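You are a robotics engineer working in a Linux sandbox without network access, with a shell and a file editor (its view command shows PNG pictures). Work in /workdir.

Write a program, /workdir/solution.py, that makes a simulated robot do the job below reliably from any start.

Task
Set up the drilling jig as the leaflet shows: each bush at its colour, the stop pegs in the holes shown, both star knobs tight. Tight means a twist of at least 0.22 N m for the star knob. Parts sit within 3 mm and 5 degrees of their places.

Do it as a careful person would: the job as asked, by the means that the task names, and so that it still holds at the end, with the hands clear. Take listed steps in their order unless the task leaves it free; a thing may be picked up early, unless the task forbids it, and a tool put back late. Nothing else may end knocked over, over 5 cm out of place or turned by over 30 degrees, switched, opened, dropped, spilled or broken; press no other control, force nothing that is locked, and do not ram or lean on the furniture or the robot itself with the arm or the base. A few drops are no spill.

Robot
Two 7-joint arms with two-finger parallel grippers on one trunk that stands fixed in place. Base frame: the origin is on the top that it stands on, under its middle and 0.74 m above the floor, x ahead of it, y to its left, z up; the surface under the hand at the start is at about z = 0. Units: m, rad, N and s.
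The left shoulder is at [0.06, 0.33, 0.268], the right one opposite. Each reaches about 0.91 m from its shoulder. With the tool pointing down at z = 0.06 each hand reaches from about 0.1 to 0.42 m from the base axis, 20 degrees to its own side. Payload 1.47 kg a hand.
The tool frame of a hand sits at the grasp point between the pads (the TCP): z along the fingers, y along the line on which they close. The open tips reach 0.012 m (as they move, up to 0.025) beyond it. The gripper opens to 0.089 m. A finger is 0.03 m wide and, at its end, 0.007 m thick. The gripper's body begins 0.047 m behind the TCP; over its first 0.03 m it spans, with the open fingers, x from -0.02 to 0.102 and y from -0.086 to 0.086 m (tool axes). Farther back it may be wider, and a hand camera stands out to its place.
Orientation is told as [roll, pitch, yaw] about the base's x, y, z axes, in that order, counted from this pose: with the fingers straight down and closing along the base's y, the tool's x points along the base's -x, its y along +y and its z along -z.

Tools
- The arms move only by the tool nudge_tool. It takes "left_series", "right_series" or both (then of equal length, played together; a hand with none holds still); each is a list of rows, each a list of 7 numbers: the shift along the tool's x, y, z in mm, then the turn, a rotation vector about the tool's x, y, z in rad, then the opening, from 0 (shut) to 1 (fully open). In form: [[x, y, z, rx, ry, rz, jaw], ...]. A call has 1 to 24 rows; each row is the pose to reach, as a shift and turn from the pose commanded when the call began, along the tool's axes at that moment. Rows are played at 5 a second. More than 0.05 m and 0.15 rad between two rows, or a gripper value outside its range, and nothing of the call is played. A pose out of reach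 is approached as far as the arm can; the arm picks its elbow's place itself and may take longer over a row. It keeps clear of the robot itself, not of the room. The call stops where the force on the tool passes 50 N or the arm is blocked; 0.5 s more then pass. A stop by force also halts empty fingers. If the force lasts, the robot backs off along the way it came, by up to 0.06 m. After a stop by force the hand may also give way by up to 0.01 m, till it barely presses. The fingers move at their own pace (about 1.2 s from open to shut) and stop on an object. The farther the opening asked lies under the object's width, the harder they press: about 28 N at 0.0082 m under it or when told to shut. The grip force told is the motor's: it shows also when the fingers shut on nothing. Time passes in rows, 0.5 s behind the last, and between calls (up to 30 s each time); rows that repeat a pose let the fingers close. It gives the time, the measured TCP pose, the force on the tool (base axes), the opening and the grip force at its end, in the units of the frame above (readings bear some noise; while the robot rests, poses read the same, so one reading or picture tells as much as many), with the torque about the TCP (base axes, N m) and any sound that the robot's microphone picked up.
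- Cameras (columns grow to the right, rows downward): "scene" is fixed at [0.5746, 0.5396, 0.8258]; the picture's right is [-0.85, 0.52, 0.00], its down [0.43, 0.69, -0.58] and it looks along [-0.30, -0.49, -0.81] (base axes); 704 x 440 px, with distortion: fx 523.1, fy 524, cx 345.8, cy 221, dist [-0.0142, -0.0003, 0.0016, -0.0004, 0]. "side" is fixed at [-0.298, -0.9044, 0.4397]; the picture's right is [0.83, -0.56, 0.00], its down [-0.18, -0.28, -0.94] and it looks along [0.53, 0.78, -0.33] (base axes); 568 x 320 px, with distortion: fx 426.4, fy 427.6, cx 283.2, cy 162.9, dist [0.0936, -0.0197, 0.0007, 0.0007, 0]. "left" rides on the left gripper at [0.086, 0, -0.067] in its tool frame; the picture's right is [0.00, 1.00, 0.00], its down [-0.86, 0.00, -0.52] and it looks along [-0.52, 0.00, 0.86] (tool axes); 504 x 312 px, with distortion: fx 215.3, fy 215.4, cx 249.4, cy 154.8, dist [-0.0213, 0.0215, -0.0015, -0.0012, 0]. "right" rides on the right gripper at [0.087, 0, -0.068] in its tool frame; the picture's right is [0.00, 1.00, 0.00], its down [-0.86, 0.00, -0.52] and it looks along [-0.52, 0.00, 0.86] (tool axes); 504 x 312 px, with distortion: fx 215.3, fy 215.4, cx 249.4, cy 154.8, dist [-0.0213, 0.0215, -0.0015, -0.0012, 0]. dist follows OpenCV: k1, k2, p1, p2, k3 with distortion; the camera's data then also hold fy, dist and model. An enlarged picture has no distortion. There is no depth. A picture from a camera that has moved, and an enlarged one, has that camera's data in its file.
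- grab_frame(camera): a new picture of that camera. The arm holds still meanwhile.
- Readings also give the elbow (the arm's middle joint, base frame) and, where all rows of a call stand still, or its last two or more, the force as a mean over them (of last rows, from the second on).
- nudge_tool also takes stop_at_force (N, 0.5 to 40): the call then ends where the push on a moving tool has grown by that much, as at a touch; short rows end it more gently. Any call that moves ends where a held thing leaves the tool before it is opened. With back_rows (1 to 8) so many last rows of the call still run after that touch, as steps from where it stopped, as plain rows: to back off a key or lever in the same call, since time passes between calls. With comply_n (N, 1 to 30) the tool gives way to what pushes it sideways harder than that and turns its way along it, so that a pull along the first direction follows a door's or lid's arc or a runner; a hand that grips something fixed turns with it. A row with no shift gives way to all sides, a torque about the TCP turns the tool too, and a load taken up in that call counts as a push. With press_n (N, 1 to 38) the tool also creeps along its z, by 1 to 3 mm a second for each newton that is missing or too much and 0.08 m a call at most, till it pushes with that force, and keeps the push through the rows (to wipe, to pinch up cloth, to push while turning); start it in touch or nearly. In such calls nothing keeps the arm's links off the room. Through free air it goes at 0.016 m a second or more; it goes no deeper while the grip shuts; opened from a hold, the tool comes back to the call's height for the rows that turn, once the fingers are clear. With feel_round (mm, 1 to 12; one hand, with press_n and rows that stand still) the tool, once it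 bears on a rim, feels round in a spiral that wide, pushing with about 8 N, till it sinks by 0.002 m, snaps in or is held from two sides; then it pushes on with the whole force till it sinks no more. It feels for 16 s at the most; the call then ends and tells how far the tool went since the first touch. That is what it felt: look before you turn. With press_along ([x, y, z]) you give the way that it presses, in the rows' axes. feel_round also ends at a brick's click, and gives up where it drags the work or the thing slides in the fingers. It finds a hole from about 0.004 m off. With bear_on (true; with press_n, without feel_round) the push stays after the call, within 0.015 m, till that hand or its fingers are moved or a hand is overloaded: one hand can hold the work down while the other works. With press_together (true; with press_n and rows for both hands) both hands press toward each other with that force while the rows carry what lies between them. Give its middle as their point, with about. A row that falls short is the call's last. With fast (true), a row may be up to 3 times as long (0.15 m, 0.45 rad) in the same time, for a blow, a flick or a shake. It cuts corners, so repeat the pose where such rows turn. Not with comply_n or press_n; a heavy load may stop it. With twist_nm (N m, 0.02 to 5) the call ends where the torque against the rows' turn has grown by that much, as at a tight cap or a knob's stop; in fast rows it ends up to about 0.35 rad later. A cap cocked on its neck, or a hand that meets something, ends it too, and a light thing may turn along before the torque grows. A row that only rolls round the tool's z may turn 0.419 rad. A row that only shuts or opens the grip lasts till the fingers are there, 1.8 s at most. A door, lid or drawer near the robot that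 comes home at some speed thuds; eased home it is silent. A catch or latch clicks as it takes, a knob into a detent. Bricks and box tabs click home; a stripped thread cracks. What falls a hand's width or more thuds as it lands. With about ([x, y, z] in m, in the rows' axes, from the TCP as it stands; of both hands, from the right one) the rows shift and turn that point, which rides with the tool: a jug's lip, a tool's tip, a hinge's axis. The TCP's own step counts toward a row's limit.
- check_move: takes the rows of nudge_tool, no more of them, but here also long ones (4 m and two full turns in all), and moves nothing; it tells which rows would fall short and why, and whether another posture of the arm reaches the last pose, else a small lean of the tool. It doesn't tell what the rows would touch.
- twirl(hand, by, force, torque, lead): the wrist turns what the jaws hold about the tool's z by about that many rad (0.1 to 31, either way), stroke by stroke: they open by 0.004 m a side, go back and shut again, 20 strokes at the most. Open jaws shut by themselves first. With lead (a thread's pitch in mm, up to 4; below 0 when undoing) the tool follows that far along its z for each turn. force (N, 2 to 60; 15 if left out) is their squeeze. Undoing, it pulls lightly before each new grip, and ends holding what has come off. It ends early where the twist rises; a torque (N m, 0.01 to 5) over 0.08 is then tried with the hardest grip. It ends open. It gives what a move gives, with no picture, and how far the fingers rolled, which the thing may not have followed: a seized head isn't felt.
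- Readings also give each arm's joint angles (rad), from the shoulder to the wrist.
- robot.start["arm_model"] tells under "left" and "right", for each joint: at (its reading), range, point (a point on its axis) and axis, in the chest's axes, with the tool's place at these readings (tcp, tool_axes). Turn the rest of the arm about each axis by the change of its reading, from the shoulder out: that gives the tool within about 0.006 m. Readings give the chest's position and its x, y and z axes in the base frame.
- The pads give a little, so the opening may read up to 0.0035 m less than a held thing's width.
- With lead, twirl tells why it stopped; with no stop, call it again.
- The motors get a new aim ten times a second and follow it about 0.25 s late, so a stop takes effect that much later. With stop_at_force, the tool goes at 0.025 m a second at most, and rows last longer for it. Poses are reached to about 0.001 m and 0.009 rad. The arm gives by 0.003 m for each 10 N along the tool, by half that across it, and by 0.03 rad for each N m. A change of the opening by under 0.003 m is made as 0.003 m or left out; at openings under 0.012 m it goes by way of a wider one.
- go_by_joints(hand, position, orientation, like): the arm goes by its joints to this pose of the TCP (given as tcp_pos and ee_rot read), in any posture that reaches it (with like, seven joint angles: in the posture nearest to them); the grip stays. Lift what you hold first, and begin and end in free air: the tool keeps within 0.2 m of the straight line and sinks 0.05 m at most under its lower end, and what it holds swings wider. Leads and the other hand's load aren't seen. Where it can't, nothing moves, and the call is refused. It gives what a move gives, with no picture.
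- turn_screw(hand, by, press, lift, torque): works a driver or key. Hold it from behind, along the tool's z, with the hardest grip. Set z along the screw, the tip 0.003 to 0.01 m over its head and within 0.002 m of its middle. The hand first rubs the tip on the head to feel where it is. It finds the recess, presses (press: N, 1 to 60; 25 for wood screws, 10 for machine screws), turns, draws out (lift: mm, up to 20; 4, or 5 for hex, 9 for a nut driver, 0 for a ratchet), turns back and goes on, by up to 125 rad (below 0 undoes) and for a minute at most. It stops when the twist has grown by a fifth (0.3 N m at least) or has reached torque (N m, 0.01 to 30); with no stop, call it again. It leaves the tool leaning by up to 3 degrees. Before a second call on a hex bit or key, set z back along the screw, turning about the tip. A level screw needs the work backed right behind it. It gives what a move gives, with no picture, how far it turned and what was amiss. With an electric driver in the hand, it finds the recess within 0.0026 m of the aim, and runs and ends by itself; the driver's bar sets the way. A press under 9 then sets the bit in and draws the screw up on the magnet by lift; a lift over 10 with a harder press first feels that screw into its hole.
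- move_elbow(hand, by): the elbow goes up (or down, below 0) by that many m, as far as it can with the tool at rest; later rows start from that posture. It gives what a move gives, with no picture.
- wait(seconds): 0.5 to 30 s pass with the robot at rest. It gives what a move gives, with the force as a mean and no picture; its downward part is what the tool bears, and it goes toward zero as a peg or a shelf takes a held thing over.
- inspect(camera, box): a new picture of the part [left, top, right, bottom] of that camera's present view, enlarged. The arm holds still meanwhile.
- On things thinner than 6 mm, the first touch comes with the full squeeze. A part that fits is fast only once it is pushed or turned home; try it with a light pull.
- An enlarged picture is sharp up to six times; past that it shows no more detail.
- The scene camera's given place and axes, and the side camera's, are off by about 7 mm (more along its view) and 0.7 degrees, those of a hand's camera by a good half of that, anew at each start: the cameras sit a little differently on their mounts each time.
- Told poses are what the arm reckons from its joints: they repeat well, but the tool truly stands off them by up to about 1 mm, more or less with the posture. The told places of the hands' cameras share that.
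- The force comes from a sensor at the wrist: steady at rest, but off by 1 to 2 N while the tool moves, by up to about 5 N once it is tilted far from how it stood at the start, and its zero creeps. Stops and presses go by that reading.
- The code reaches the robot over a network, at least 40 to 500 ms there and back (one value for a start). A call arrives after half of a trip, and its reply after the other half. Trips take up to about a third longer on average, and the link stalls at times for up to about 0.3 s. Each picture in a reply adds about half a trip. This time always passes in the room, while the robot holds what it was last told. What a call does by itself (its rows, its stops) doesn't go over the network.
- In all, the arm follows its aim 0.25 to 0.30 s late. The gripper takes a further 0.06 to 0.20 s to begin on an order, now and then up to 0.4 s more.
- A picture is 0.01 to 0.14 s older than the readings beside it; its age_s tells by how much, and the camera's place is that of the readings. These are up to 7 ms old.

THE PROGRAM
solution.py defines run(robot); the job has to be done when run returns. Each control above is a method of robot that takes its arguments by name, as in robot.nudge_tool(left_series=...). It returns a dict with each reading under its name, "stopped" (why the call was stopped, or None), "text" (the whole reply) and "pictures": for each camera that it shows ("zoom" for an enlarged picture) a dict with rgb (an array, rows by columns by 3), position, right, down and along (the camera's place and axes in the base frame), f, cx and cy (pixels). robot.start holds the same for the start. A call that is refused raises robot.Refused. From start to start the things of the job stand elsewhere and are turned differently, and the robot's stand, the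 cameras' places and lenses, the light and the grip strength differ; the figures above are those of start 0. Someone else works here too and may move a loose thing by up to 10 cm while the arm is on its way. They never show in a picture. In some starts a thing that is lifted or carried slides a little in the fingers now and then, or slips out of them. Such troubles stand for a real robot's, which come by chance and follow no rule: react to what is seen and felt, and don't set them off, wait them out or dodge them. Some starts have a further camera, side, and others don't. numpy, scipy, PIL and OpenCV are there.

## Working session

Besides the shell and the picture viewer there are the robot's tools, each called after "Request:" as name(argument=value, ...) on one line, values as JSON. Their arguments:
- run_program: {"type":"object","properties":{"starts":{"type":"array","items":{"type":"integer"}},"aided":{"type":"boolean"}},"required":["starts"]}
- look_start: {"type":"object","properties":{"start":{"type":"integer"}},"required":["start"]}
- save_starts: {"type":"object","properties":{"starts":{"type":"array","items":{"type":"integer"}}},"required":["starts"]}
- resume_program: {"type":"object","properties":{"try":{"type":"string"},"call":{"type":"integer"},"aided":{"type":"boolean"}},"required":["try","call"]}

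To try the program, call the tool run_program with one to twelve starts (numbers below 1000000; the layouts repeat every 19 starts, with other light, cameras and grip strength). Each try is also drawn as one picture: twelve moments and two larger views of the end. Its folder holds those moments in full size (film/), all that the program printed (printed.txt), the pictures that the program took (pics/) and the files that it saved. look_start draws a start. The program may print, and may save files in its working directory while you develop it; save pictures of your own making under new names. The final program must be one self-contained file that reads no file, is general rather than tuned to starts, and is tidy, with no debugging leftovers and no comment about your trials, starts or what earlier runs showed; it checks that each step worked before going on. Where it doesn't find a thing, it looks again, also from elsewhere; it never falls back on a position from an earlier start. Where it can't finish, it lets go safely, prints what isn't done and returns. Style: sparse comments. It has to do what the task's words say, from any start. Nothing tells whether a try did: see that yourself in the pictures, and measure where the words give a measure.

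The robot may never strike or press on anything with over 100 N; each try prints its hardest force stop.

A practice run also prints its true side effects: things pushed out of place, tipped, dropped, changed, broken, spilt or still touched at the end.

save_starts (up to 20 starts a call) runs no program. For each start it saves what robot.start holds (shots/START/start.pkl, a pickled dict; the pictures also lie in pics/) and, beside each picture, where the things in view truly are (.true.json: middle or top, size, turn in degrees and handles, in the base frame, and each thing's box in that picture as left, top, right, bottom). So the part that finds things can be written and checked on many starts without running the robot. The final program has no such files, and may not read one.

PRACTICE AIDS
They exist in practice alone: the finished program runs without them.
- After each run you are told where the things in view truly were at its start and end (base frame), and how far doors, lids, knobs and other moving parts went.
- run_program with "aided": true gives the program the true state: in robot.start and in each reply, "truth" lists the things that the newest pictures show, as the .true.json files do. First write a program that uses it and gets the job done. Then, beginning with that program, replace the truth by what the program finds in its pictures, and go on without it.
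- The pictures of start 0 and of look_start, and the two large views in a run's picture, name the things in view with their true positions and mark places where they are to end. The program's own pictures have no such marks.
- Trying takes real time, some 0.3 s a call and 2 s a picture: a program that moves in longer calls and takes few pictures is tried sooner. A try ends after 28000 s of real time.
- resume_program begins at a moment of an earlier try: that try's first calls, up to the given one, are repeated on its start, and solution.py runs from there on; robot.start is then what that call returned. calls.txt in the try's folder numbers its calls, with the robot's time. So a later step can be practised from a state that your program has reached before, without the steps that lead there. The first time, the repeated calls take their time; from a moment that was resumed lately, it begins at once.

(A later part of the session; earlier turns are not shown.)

```bash
cd /workdir && wc -l src/*.py && cat mk && cat edit.py
```

```text
    13 src/00_head.py
   113 src/10_geom.py
   122 src/12_solids.py
   160 src/14_parts.py
    55 src/20_chain.py
   176 src/22_arm.py
   164 src/24_room.py
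    98 src/30_fit.py
   155 src/32_find.py
   284 src/40_eyes.py
   170 src/50_grips.py
   147 src/52_hands.py
   204 src/54_fitter.py
   139 src/60_job.py
  2000 total
#!/bin/bash
cd /workdir
python3 - "$@" <<'PY'
import sys,glob
parts=[open(f).read().strip('\n') for f in sorted(glob.glob('src/*.py'))]
open('lib.py','w').write('\n\n\n'.join(parts)+'\n')
parts+=[open(f).read().strip('\n') for f in sys.argv[1:]]
open('solution.py','w').write('\n\n\n'.join(parts)+'\n')
PY
python3 -m py_compile solution.py && wc -l solution.py
def sub(f,*pairs):
    s=open(f).read()
    for a,b in zip(pairs[::2],pairs[1::2]):
        assert s.count(a)==1,(f,a,s.count(a))
        s=s.replace(a,b)
    open(f,'w').write(s)
```

```bash
cd /workdir && cat src/00_head.py src/10_geom.py src/22_arm.py
```

```text
"""Sets up the drilling jig as its leaflet shows. Lengths are in metres, poses are 4x4 matrices."""
import functools
import itertools

import cv2
import numpy as np
from scipy import ndimage
from scipy.optimize import least_squares
from scipy.spatial.transform import Rotation

MM = 1e-3
X, Y, Z = np.eye(3)
DOWN = np.diag([-1.0, 1.0, -1.0])
# ---------------------------------------------------------------- geometry

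def unit(v):
    v = np.asarray(v, float)
    return v / (np.linalg.norm(v, axis=-1, keepdims=True) + 1e-12)


def wrap(angle, period=2 * np.pi):
    return (angle + period / 2) % period - period / 2


def turn(vector):
    return cv2.Rodrigues(np.asarray(vector, float))[0]


def turn_of(R):
    return Rotation.from_matrix(R).as_rotvec()


def pose(p=(0, 0, 0), R=None):
    T = np.eye(4)
    T[:3, 3] = p
    if R is not None:
        T[:3, :3] = R
    return T


def flat_pose(x, y, z, yaw=0.0):
    return pose((x, y, z), turn(Z * yaw))


def inv(T):
    return pose(-T[:3, :3].T @ T[:3, 3], T[:3, :3].T)


def apply(T, points):
    return np.asarray(points, float) @ T[:3, :3].T + T[:3, 3]


def shifted(T, by):
    return pose(T[:3, 3] + by, T[:3, :3])


def backed(T, by):
    """A tool pose drawn back along its own axis."""
    return shifted(T, -by * T[:3, 2])


def yaw_of(T):
    return np.arctan2(T[1, 0], T[0, 0])


def tilt_of(T):
    return np.arccos(np.clip(T[2, 2], -1, 1))


def between(A, B):
    """Distance and angle between two poses."""
    return np.linalg.norm(B[:3, 3] - A[:3, 3]), np.linalg.norm(turn_of(A[:3, :3].T @ B[:3, :3]))


def blend(A, B, s):
    return pose(A[:3, 3] + s * (B[:3, 3] - A[:3, 3]), A[:3, :3] @ turn(s * turn_of(A[:3, :3].T @ B[:3, :3])))


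def tool_down(yaw, pitch=0.0):
    return turn(Z * yaw) @ turn(Y * pitch) @ DOWN


class View:
    """A picture with its camera. The camera's pose is the told one times the mount's correction."""

    def __init__(self, data, mount=None, hue=None):
        self.rgb = np.asarray(data['rgb'])
        self.height, self.width = self.rgb.shape[:2]
        u, _, vt = np.linalg.svd(np.column_stack([data['right'], data['down'], data['along']]))
        self.told = pose(data['position'], u @ vt)
        self.mount = np.eye(4) if mount is None else mount
        self.f = np.array([data['f'], data.get('fy', data['f'])])
        self.centre = np.array([data['cx'], data['cy']], float)
        self.dist = np.asarray(data.get('dist', np.zeros(5)), float)
        self.hue, self.screens, self.maps = hue, [], {}

    @property
    def T(self):
        return self.told @ self.mount

    def _distort(self, n):
        k1, k2, p1, p2, k3 = self.dist
        x, y = n[..., 0], n[..., 1]
        r2 = np.minimum(x * x + y * y, 2.5)
        g = 1 + r2 * (k1 + r2 * (k2 + r2 * k3))
        return np.stack([x * g + 2 * p1 * x * y + p2 * (r2 + 2 * x * x),
                         y * g + p1 * (r2 + 2 * y * y) + 2 * p2 * x * y], -1)

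    def project(self, points):
        c = apply(inv(self.T), points)
        n = c[..., :2] / np.maximum(c[..., 2:], 1e-4)
        return (self._distort(n) if self.dist.any() else n) * self.f + self.centre

    def rays(self, pixels):
        seen = (np.asarray(pixels, float) - self.centre) / self.f
        n = seen
        for _ in range(6 if self.dist.any() else 0):
            n = n + seen - self._distort(n)
        return unit(np.concatenate([n, np.ones(n.shape[:-1] + (1,))], -1) @ self.T[:3, :3].T)

    def on_level(self, pixels, z):
        d, eye = self.rays(pixels), self.T[:3, 3]
        return eye + d * ((z - eye[2]) / np.minimum(d[..., 2:], -1e-3))

    def inside(self, pixels, margin=0):
        return ((pixels >= margin) & (pixels <= np.array([self.width, self.height]) - 1 - margin)).all(-1)
# ---------------------------------------------------------------- moving and looking

class Trouble(Exception):
    """A step that did not work."""


class Refusal(Trouble):
    """A call that the robot would not make; nothing has moved."""


class Missing(Trouble):
    """A part that is nowhere to be seen."""


def subdivide(start, poses, step=0.045, swing=0.135):
    out = []
    for end in poses:
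        distance, angle = between(start, end)
        n = max(1, int(np.ceil(max(distance / step, angle / swing))))
        out += [blend(start, end, (i + 1) / n) for i in range(n)]
        start = end
    return out


class Arm:
    def __init__(self, robot, state, side):
        self.robot, self.state, self.side = robot, state, side
        chest = pose(state['chest position'], np.array(state['chest axes']).T)
        self.chain = Chain(state['arm_model'][side], chest)
        self.base = self.chain.base
        self.lens = state['pictures'][side]
        self.camera = inv(self.T) @ View(self.lens).told
        self.mount, self.hue = np.eye(4), None
        self.opening = FULL_GAP
        self.held = self.grasp = self.width = self.bias = self.plate = None
        self.aim = self.T

    @property
    def T(self):
        angles = self.state[self.side + '_ee_rot']
        return pose(self.state[self.side + '_tcp_pos'], Rotation.from_euler('xyz', angles).as_matrix() @ DOWN)

    @property
    def q(self):
        return np.array(self.state[self.side + '_joint angles'])

    @property
    def gap(self):
        return self.state[self.side + '_finger_gap']

    @property
    def force(self):
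        return np.array(self.state[self.side + '_contact_force'])

    @property
    def torque(self):
        return np.array(self.state[self.side + '_ft_torque'])

    @property
    def is_empty(self):
        return self.gap < self.width - 5 * MM

    def call(self, name, **arguments):
        try:
            reply = getattr(self.robot, name)(**arguments)
        except self.robot.Refused as refusal:
            raise Refusal(f'{name} was refused: {refusal}')
        self.state.update({k: v for k, v in reply.items() if k != 'pictures'})
        return reply

    def rows(self, poses):
        back, jaw = inv(self.aim), float(np.clip(self.opening / FULL_GAP, 0, 1))
        steps = [back @ T for T in poses]
        return {self.side + '_series': [[*map(float, D[:3, 3] / MM), *map(float, turn_of(D[:3, :3])), jaw] for D in steps]}

    def aimed_at(self, T, reply):
        """Keeps track of the commanded pose, which rows start from."""
        distance, angle = between(T, self.T)
        loaded = np.linalg.norm(self.force) > 3
        if "row's line" in reply['text'] and between(self.aim, T)[0] > 1e-5:
            way = T[:3, 3] - self.aim[:3, 3]
            T = blend(self.aim, T, (self.T - self.aim)[:3, 3] @ way / (way @ way))
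            distance, angle = between(T, self.T)
        lost = not loaded and (distance > 2.5 * MM or angle > 0.02)
        self.aim = self.T if lost or 'now the measured one' in reply['text'] else T

    def nudge(self, poses, **options):
        reply = self.call('nudge_tool', **self.rows(poses), **options)
        self.aimed_at(poses[-1], reply)
        return reply

    def follow(self, poses, step=0.045, swing=0.135, **options):
        """Goes through the poses on straight lines. Returns why it was stopped, or None."""
        rest = subdivide(self.aim, poses, step, swing)
        while rest:
            n = max(1, min(next((i for i, T in enumerate(rest) if between(self.aim, T)[1] > 2.9), 24), 24))
            stopped = self.nudge(rest[:n], **options)['stopped']
            rest = rest[n:]
            if stopped or (rest and between(self.aim, rest[0])[0] > step + 0.02):
                return stopped or 'fell short'
            rest = subdivide(self.aim, rest[:1], step + 0.004, swing + 0.01) + rest[1:]
        return None

    def roll(self, by, pitch=0.0, **options):
        """Turns the tool about its axis, following a thread of this pitch. Returns why it was stopped, or None."""
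        steps = np.linspace(0, by, max(int(abs(by) / 0.36), 3) + 2)[1:]
        rows = [[0, 0, float(a * pitch / (2 * np.pi) / MM), 0, 0, float(a), self.opening / FULL_GAP] for a in steps]
        reply = self.call('nudge_tool', **{self.side + '_series': rows}, **options)
        self.aimed_at(self.aim @ flat_pose(0, 0, by * pitch / (2 * np.pi), by), reply)
        if reply['stopped']:
            self.aim = self.T
        return reply['stopped']

    def set_gap(self, gap):
        self.opening = min(gap, FULL_GAP)
        self.nudge([self.aim] * 2)

    def reaches(self, poses):
        """Asks the robot whether it can follow these poses from where it stands."""
        try:
            return 'fall short' not in self.call('check_move', **self.rows(poses))['text']
        except Refusal:
            return False

    def go_by_joints(self, T, q):
        angles = Rotation.from_matrix(T[:3, :3] @ DOWN).as_euler('xyz')
        reply = self.call('go_by_joints', hand=self.side, position=T[:3, 3].tolist(), orientation=angles.tolist(),
                          like=[float(a) for a in q])
        self.aimed_at(T, reply)
        return reply['stopped']

    def polar(self, T):
        """A pose as seen from the arm's base: heading, radius, height, lean (2) and twist (0: camera outward)."""
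        x, y, z = T[:3, 3] - self.base
        heading = np.arctan2(y, x)
        R = turn(-Z * heading) @ T[:3, :3]
        lean = unit(np.cross(-Z, R[:, 2])) * np.arccos(np.clip(-R[2, 2], -1, 1))
        return np.array([heading, np.hypot(x, y), z, *lean[:2], yaw_of(turn(-lean) @ R)])

    def from_polar(self, heading, radius, height, lean_x=0.0, lean_y=0.0, twist=0.0):
        R = turn(Z * heading)
        return pose(self.base + R @ [radius, 0, height], R @ turn([lean_x, lean_y, 0]) @ tool_down(np.pi + twist))

    def view_from(self, T):
        """The view that the camera would have at this tool pose."""
        view = View(self.lens, self.mount)
        view.told = T @ self.camera
        return view

    def look(self, points=None, most=6.0):
        """A picture, enlarged round the given points."""
        whole = self.view_from(self.T)
        size = np.array([whole.width, whole.height])
        if points is not None:
            pixels = np.clip(whole.project(points), 0, size)
            half = size / 2 * np.clip((np.ptp(pixels, axis=0) / size).max(), 1 / most, 1)
            middle = np.clip((pixels.min(0) + pixels.max(0)) / 2, half, size - half)
        if points is None or half[0] > 0.47 * size[0]:
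            data = self.call('grab_frame', camera=self.side)['pictures'][self.side]
        else:
            corners = [int(round(v)) for v in (*(middle - half), *(middle + half))]
            data = self.call('inspect', camera=self.side, box=corners)['pictures']['zoom']
        view = View(data, self.mount, self.hue)
        view.tool = view.told @ inv(self.camera)
        view.screens = [s.moved(view.tool) for s in finger_solids(self.gap)]
        return view

    def links(self, q):
        """Points that lie within 0.05 of the skin of the upper arm, elbow, forearm and wrist."""
        T, p, axes = self.chain.forward(q)
        over = p[6] - 0.11 * T[:3, 2]
        along = unit(axes[4] * np.sign(axes[4] @ (p[4] - p[3])))
        line = [p[1], p[2], p[3], p[4] - 0.28 * along, p[4], over, p[6]]
        wide = [(p[3], axes[3] * 0.065), (p[4] - 0.28 * along, axes[3] * 0.055), (p[4], axes[5] * 0.04)]
        pairs = list(zip(line, line[1:])) + [(c - d, c + d) for c, d in wide]
        return np.vstack([np.linspace(a, b, 5) for a, b in pairs])
```

```bash
cd /workdir && cat src/52_hands.py src/54_fitter.py
```

```text
# ---------------------------------------------------------------- taking and carrying

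IN_HAND = np.array([3, 0.7, 3, 1, 5, 1])


def corners_of(thing, T=None, grow=1.25):
    points = apply(thing.T if T is None else T, thing.shape.hull)
    middle = (points.min(0) + points.max(0)) / 2
    return middle + (points - middle) * grow


def hover_for(thing):
    return 0.12 if thing.shape.radius > 0.05 else 0.07


class Hands:
    """Takes parts, passes them from hand to hand and sets them down."""

    def __init__(self, room, eyes):
        self.room, self.eyes, self.planner = room, eyes, Planner(room)

    def pick(self, thing, goal, whim):
        """The arm that now holds the part; None if the part has shifted, so that the grip has to be chosen anew."""
        room = self.room
        for arm, grip, T, gap in self.planner.plans(thing, goal, whim)[:10]:
            if room.travel(arm, backed(T @ grip.T, hover_for(thing))) and arm.reaches([T @ grip.T]):
                break
        else:
            raise Trouble(f'no grip on the {thing.name} can be reached')
        arm.set_gap(gap + 0.02)
        tool = inv(thing.T) @ T @ grip.T
        distance, angle = self.eyes.look_again(arm, thing)
        if distance > 2.5 * MM or angle > 0.07:
            return None
        at = thing.T @ tool
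        flat = thing.kind == 'washer' and thing.T[2, 3] < at[2, 3] - tip_reach(grip.width)
        self.close_on(arm, thing, at, grip.width, gap, 2 * MM * flat)
        self.note_hold(arm)
        on_jig = room.plate.solids()[0].distance(thing.middle * [1, 1, 0]) < 1e-6
        up = shifted(arm.aim, Z * (0.022 + ENTRIES[thing.kind] * MM * on_jig))
        if arm.follow([up], step=0.01, stop_at_force=35) or arm.follow([backed(arm.aim, 0.04)], step=0.02):
            raise Trouble(f'the {thing.name} could not be lifted')
        return arm

    def close_on(self, arm, thing, at, width, gap, beyond=0.0):
        """beyond: how far the fingertips feel on for the surface under a thin part."""
        arm.opening = gap
        arm.follow([at], step=0.01, stop_at_force=5)
        if between(arm.T, at)[0] > 3 * MM:
            raise Trouble(f'the fingers met something on their way to the {thing.name}')
        if beyond:
            arm.follow([shifted(at, -Z * 2 * beyond)], step=0.5 * MM, stop_at_force=2)
        arm.set_gap(0.0)
        if abs(arm.gap - width) > 4 * MM:
            arm.set_gap(gap)
            raise Trouble(f'the fingers missed the {thing.name}')
        arm.held, arm.width, arm.grasp, arm.bias = thing, width, inv(arm.T) @ thing.T, np.zeros(3)

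    def note_hold(self, arm):
        """Sees how the closing fingers have centred and turned the part, and notes how it looks there."""
        thing = arm.held
        view = arm.look(corners_of(thing))
        axes, back = view.tool[:3, :3], inv(view.tool)
        T, score = fit([view], thing.shape, thing.T, (2, 3, 0.1, 1.5, 1.5, 4), 3 * MM, axes=axes)
        if score > 0.3:
            free = back @ fit([view], thing.shape, T, IN_HAND, 2 * MM, axes=axes)[0]
            moved = apply(back @ T, thing.shape.middle) - apply(arm.grasp, thing.shape.middle)
            log('hold', thing.kind, round(score, 2), moved * 1e3, np.degrees(turn_of((back @ T)[:3, :3] @ arm.grasp[:3, :3].T)))
            arm.grasp = shifted(free, apply(arm.grasp, thing.shape.middle) + moved * Y - apply(free, thing.shape.middle))
            arm.bias = (free - arm.grasp)[:3, 3]

    def has_slid(self, arm):
        """Measures the part in the fingers anew."""
        thing, was = arm.held, arm.grasp
        if arm.is_empty:
            raise Trouble(f'the {thing.name} has left the fingers')
        view = arm.look(corners_of(thing, arm.T @ was, 1.25 + 0.01 / thing.shape.radius))
        tries = [(0, 0, 0, 1)] + [(x, z, angle, 1.5) for x, z, angle in itertools.product((-6, 0, 6), (0, 6), (-0.25, 0, 0.25))]
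        best, most = None, 0.0
        for x, z, angle, wide in tries:
            start = shifted(moved_by(was, np.r_[x * MM, 0, z * MM, 0, angle, 0], apply(inv(was), Z * 0.018)), arm.bias)
            T, score = fit([view], thing.shape, view.tool @ start, wide * IN_HAND, wide * 3 * MM, axes=view.tool[:3, :3])
            if score > most + 0.03:
                best, most = T, score
            if most > 0.55:
                break
        if most < 0.3:
            raise Trouble(f'the {thing.name} is not to be seen in the fingers')
        now = shifted(inv(view.tool) @ best, -arm.bias)
        distance, angle = between(was, now)
        log('held', thing.kind, round(most, 2), (now - was)[:3, 3] * 1e3, np.degrees(turn_of(now[:3, :3] @ was[:3, :3].T)))
        slid = distance > 1.8 * MM or angle > 0.035
        if slid:
            arm.grasp = now
        return slid

    def let_go(self, arm, T):
        thing = arm.held
        arm.set_gap(arm.width + 0.007)
        arm.held, thing.T = None, T
        top = backed(arm.aim, 0.03)
        if arm.follow([top], step=0.01, stop_at_force=6):
            arm.set_gap(arm.width + 0.014)
            if arm.follow([top], step=0.01, stop_at_force=6):
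                raise Trouble(f'the fingers caught on something beside the {thing.name}')
        arm.follow([backed(arm.aim, hover_for(thing) - 0.03)])
        arm.set_gap(arm.width + 0.03)

    def set_down(self, arm, goal=None):
        """Stands the held part on a free place on the bench."""
        thing, room = arm.held, self.room
        for T in itertools.islice(self.planner.resting_places(arm, goal), 6):
            if room.travel(arm, shifted(T @ inv(arm.grasp), Z * 0.06)) and arm.reaches([T @ inv(arm.grasp)]):
                self.has_slid(arm)
                at = T @ inv(arm.grasp)
                arm.follow([shifted(at, Z * 0.004)], step=0.01, stop_at_force=4) \
                    or arm.follow([shifted(at, -Z * 0.004)], step=0.001, stop_at_force=2.5)
                log('>> set down', (arm.T - at)[:3, 3] * 1e3)
                if arm.T[2, 3] < at[2, 3] + 0.003:
                    return self.let_go(arm, T)
                arm.follow([shifted(arm.aim, Z * 0.06)])
        raise Trouble(f'there is no place to set the {thing.name} down')

    def hand_over(self, giver):
        """Passes the held part to the other hand, which takes it from its top."""
        room, thing, taker = self.room, giver.held, self.room.other(giver)
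        for T, take, width in itertools.islice(self.planner.meetings(giver, taker), 6):
            if (room.travel(giver, T @ inv(giver.grasp)) and room.travel(taker, backed(T @ take, 0.08), alone=False)
                    and taker.reaches([T @ take])):
                break
        else:
            raise Trouble(f'the hands find no way to pass the {thing.name}')
        taker.set_gap(width + 0.03)
        self.has_slid(giver)
        thing.T = giver.T @ giver.grasp
        views = [arm.look(corners_of(thing, grow=1.5)) for arm in (giver, taker)]
        views[1].screens += [s.moved(giver.T) for s in finger_solids(giver.gap)]
        thing.T, score = fit(views, thing.shape, thing.T, (2, 2, 2, 2, 2, 2), 3 * MM)
        log('meeting', round(score, 2), (thing.T - giver.T @ giver.grasp)[:3, 3] * 1e3, np.degrees(turn_of(thing.T[:3, :3] @ (giver.T @ giver.grasp)[:3, :3].T)))
        if score < 0.3:
            raise Trouble(f'the {thing.name} is not to be seen between the hands')
        self.close_on(taker, thing, thing.T @ take, width, width + 0.012)
        giver.set_gap(giver.width + 0.012)
        giver.held = None
        giver.follow([backed(giver.aim, 0.08)], step=0.01, stop_at_force=8)
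        self.note_hold(taker)
        return taker
# ---------------------------------------------------------------- putting parts in their seats

PITCH, TIGHT, STROKE = 1.25 * MM, 0.3, 4 * np.pi / 3
PUSH_FITS = ('peg', *BORES)
SEATED = 2.2 * MM


class Fitter(Hands):
    """Brings a held part to its seat, which is told in the frame of the part that it goes on."""

    def bring(self, arm, base, seat):
        """Takes the part over its seat. Returns the seat as seen from there; None if this grasp won't do."""
        room, thing = self.room, arm.held
        for _ in range(3):
            for _, T, _ in itertools.islice(self.planner.seats(arm, thing, inv(arm.grasp), arm.width, base.T @ seat), 5):
                T = shifted(T, -Z * EARLY.get(thing.kind, 0) * MM)
                at = T @ inv(arm.grasp)
                if room.travel(arm, shifted(at, Z * (ENTRIES[thing.kind] * MM + 0.045))) and arm.reaches([at]):
                    break
            else:
                return None
            if not self.has_slid(arm):
                return self.sighted(arm, base, arm.look(cube(T[:3, 3], 0.045))) @ inv(base.T) @ T
        return None

    def sighted(self, arm, base, view):
        """The base's pose as this arm's camera has it."""
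        T = arm.plate if base is self.room.plate else base.T
        screens = self.room.low([base]) + (arm.held.solids(view.tool @ arm.grasp) if arm.held else [])
        seen, score = fit([view], base.shape, T, (1, 1, 0.3, 0, 0, 0.3), 1.5 * MM, screens)
        log('base', round(score, 2), (seen - T)[:3, 3] * 1e3, round(np.degrees(yaw_of(seen) - yaw_of(T)), 2))
        return seen if score > 0.45 else T

    def push(self, arm, floor, most, zero, step=MM):
        """Goes down, giving way sideways, till the tool is down to floor or pushes with most. Returns its height."""
        for _ in range(50):
            force, height = arm.force - zero, arm.T[2, 3]
            if force[2] > most or height < floor or (arm.held and arm.is_empty):
                break
            if np.abs(force).max() < 1 and height > floor + 3 * MM:
                if not arm.follow([shifted(arm.aim, Z * (floor + MM - arm.aim[2, 3]))], step=2 * MM, stop_at_force=3):
                    continue
                arm.nudge([arm.aim] * 2)
                force = arm.force - zero
            side = 0.25 * MM * force[:2] * (np.linalg.norm(force[:2]) > 0.6)
            if arm.nudge([shifted(arm.aim, [*side, -step])] * 2)['stopped']:
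                break
        return arm.T[2, 3]

    def relax(self, arm):
        arm.nudge([pose(arm.T[:3, 3], arm.aim[:3, :3])] * 2)

    def insert(self, arm, goal):
        """Lowers the part into its seat and lets go."""
        thing = arm.held
        kind, at, entry = thing.kind, goal @ inv(arm.grasp), ENTRIES[thing.kind] * MM
        level, tight = at[2, 3], kind in PUSH_FITS
        arm.follow([shifted(at, Z * (entry + 0.04))])
        if arm.follow([shifted(at, Z * (entry + 0.003))], step=0.01, stop_at_force=4):
            raise Trouble(f'the {thing.name} met something over its seat')
        arm.nudge([arm.aim] * 2)
        zero = arm.force
        if kind == 'knob':
            self.start_thread(arm, shifted(at, Z * (entry - 0.004)))
            return self.screw_down(arm, goal)
        floor = level + (entry - 6 * MM if tight else -MM)
        allowed = entry - 3.5 * MM if tight else max(EARLY.get(kind, 0) + 1, 2) * MM
        above = self.push(arm, floor, 6, zero) - level
        log('>> probe', kind, (arm.T - at)[:3, 3] * 1e3, 'depth', round((entry - above) * 1e3, 1), 'tool x', at[:2, 0])
        if above > (entry - 1.5 * MM if tight else allowed) and not arm.is_empty:
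            arm.nudge([arm.aim] * 4, press_n=8, feel_round=3 if tight else 4, press_along=(arm.aim[:3, :3].T @ -Z).tolist())
            arm.aim = pose(arm.T[:3, 3], arm.aim[:3, :3])
            above = arm.T[2, 3] - level
        if above < entry - 1.2 * MM and (tight or above > allowed):
            above = self.push(arm, floor, 14, zero) - level
        self.relax(arm)
        log('>> in', kind, (arm.T - at)[:3, 3] * 1e3, round(above * 1e3, 1), 'x err', round((arm.T - at)[:2, 3] @ unit(at[:2, 0]) * 1e3, 2), 'y err', round((arm.T - at)[:2, 3] @ unit(at[:2, 1]) * 1e3, 2))
        if arm.is_empty or above > allowed:
            raise Trouble(f'the {thing.name} did not find its way in')
        self.let_go(arm, goal)

    def room_to_roll(self, arm):
        return STROKE / 2 - arm.chain.spin * arm.q[6]

    def start_thread(self, arm, at):
        """Sets the knob on the stud, turns it a little and tries with a light pull whether the thread has taken."""
        arm.follow([at], step=MM, stop_at_force=3)
        log('>> probe knob', (arm.T - at)[:3, 3] * 1e3 - [0, 0, 4], 'x err', round((arm.T - at)[:2, 3] @ unit(at[:2, 0]) * 1e3, 2))
        arm.roll(float(np.clip(self.room_to_roll(arm) + 0.5, 0.5, 1.6)), PITCH, twist_nm=TIGHT)
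        down = arm.aim
        if not arm.follow([backed(down, 0.006)], step=MM, stop_at_force=4) or arm.is_empty:
            raise Trouble('the knob did not take the thread')
        arm.follow([down])

    def centre_on_grip(self, arm):
        """Moves the aim to where a fixed part in the fingers has drawn the hand."""
        across = arm.aim[:3, 1]
        return shifted(arm.aim, across * 1.2 * (across @ (arm.T - arm.aim)[:3, 3]))

    def screw_down(self, arm, goal):
        """Turns the knob on the stud, stroke by stroke, until it is tight, and lets go."""
        knob = arm.held
        try:
            for _ in range(18):
                aim = self.centre_on_grip(arm)
                arm.set_gap(0.047)
                arm.nudge([aim] * 2)
                zero = arm.torque[2]
                back = np.floor((STROKE + 0.3 - self.room_to_roll(arm)) / (np.pi / 3)) * np.pi / 3
                if back > 0:
                    arm.roll(-back)
                arm.set_gap(0.0)
                if arm.is_empty:
                    raise Trouble('the knob has come off its stud')
                arm.nudge([self.centre_on_grip(arm)] * 2)
                stopped = arm.roll(float(np.clip(self.room_to_roll(arm), 0.5, STROKE)), PITCH, twist_nm=TIGHT + 0.02)
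                for _ in range(4 * bool(stopped)):
                    arm.nudge([arm.aim] * 3)
                    log('>> twist', round(zero - arm.torque[2], 2), (arm.T @ arm.grasp - goal)[:3, 3] * 1e3)
                    if zero - arm.torque[2] > TIGHT:
                        knob.tight = True
                        return
                    arm.roll(0.2, twist_nm=max(0.03, TIGHT + 0.02 - zero + arm.torque[2]))
            raise Trouble('the knob did not become tight')
        finally:
            arm.width = 0.04
            self.let_go(arm, pose(goal[:3, 3], turn(Z * yaw_of(arm.T @ arm.grasp))))

    def tighten(self, knob, goal):
        """Takes hold of a knob that sits on its stud, and screws it down."""
        grip = GRIPS['knob'][0]
        ways = [(cost, arm, T, gap) for arm in self.room.arms for cost, T, gap in self.planner.picks(arm, knob, grip)]
        for _, arm, T, gap in sorted(ways, key=lambda way: way[0])[:6]:
            if self.room.travel(arm, backed(T @ grip.T, 0.06)) and arm.reaches([T @ grip.T]):
                arm.set_gap(gap)
                knob.T = T
                self.close_on(arm, knob, T @ grip.T, grip.width, gap)
                return self.screw_down(arm, goal)
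        raise Trouble('the knob cannot be reached on its stud')

    def press_home(self, thing, goal):
        """Pushes on a part's top with the fingertips. Returns the arm, and how high over its seat the part ends."""
        gap, ways = 0.011 * (thing.kind in ('riser', 'washer')), []
        for lean, arm in itertools.product((0.0, -0.15, 0.15), self.room.arms):
            R = tool_down(0, lean)
            tool = pose(Z * thing.shape.hull[:, 2].max() - R @ [np.sign(lean) * -0.016, 0, tip_reach(gap)], R)
            stands = self.planner.stands(arm, variants(thing.kind, shifted(goal, Z * 2 * MM)), tool, (gap,), thing)
            ways += [(cost + 8 * abs(lean) + sum(between(arm.T, T @ tool)), arm, shifted(T, -Z * 2 * MM) @ tool)
                     for cost, T, _ in itertools.islice(stands, 12 if not lean else 2)]
        for _, arm, at in sorted(ways, key=lambda way: way[0])[:5]:
            high = max(thing.T[2, 3] - goal[2, 3], 0)
            if self.room.travel(arm, shifted(at, Z * (high + 0.04))) and arm.reaches([at]):
                arm.set_gap(gap)
                zero = arm.force
                arm.follow([shifted(at, Z * (high + 0.003))], step=0.006, stop_at_force=3)
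                above = self.push(arm, at[2, 3] - 0.003, 36 if thing.kind in PUSH_FITS else 15, zero, 2 * MM) - at[2, 3]
                log('>> pressed', thing.kind, round(above * 1e3, 1), (arm.T - at)[:3, 3] * 1e3)
                self.relax(arm)
                arm.follow([shifted(arm.aim, Z * hover_for(thing))], step=0.02)
                arm.set_gap(0.05)
                return arm, above
        raise Trouble(f'the {thing.name} cannot be pressed home')

    def find_in_seat(self, arm, thing, base, goal):
        """Looks whether the part is upright in or over its seat, and brings its pose up to date. Returns its height or None."""
        kind, entry = thing.kind, ENTRIES[thing.kind] * MM
        middle = apply(goal, thing.shape.middle)
        for aside in (None, 0.0, 2.0)[arm is None:]:
            arm = arm if aside is None else self.eyes.come_close(middle, thing.shape.radius, aside)
            if arm is None:
                continue
            view = arm.look(cube(middle + Z * entry / 4, thing.shape.radius + 0.012 + entry / 4))
            seat = self.sighted(arm, base, view) @ inv(base.T) @ goal
            play = 0.5 if thing.shape.radius > 0.05 else 0.15
            slack = (play, play, 3, 2, 2, {'knob': 10, 'riser': 8}.get(kind, 0 if kind in ROUND else 1))
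            yaws = {'knob': (0, 0.35, 0.7), 'riser': (0, 0.3, -0.3)}.get(kind, (0,))
            fits = [fit([view], thing.shape, seat @ flat_pose(0, 0, z, yaw), slack, 3 * MM, self.room.low([thing]))
                    for z in np.arange(0, entry + MM, max(0.004, entry / 8)) for yaw in yaws]
            T, score = max(fits, key=lambda f: f[1] - 3 * abs(f[0][2, 3] - seat[2, 3]))
            log('>> seen', kind, round(score, 2), round(painted(view, thing.shape, T)[0], 2), (T - seat)[:3, 3] * 1e3, round(np.degrees(tilt_of(T)), 1), round(np.degrees(yaw_of(inv(seat) @ T)), 1))
            if score > (0.25 if kind == 'washer' else 0.4) and tilt_of(T) < np.radians(7):
                thing.T = flat_pose(*T[:2, 3], goal[2, 3] + T[2, 3] - seat[2, 3], yaw_of(T))
                return T[2, 3] - seat[2, 3]
        return None

    def settle(self, arm, thing, base, goal):
        """Sees that a part is in its seat, and presses or screws it home where that is needed."""
        pressed = False
        for _ in range(4):
            height = self.find_in_seat(arm, thing, base, goal)
            if height is None or (thing.kind == 'riser' and abs(wrap(yaw_of(inv(goal) @ thing.T), np.pi / 2)) > 0.06):
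                return False
            if thing.kind == 'knob':
                if thing.tight:
                    return height < SEATED
                self.tighten(thing, goal)
                arm = None
            elif pressed or (abs(height) < SEATED and thing.kind not in PUSH_FITS):
                thing.T[2, 3] = goal[2, 3]
                return True
            else:
                arm, above = self.press_home(thing, goal)
                pressed = abs(above) < SEATED
        return False
```

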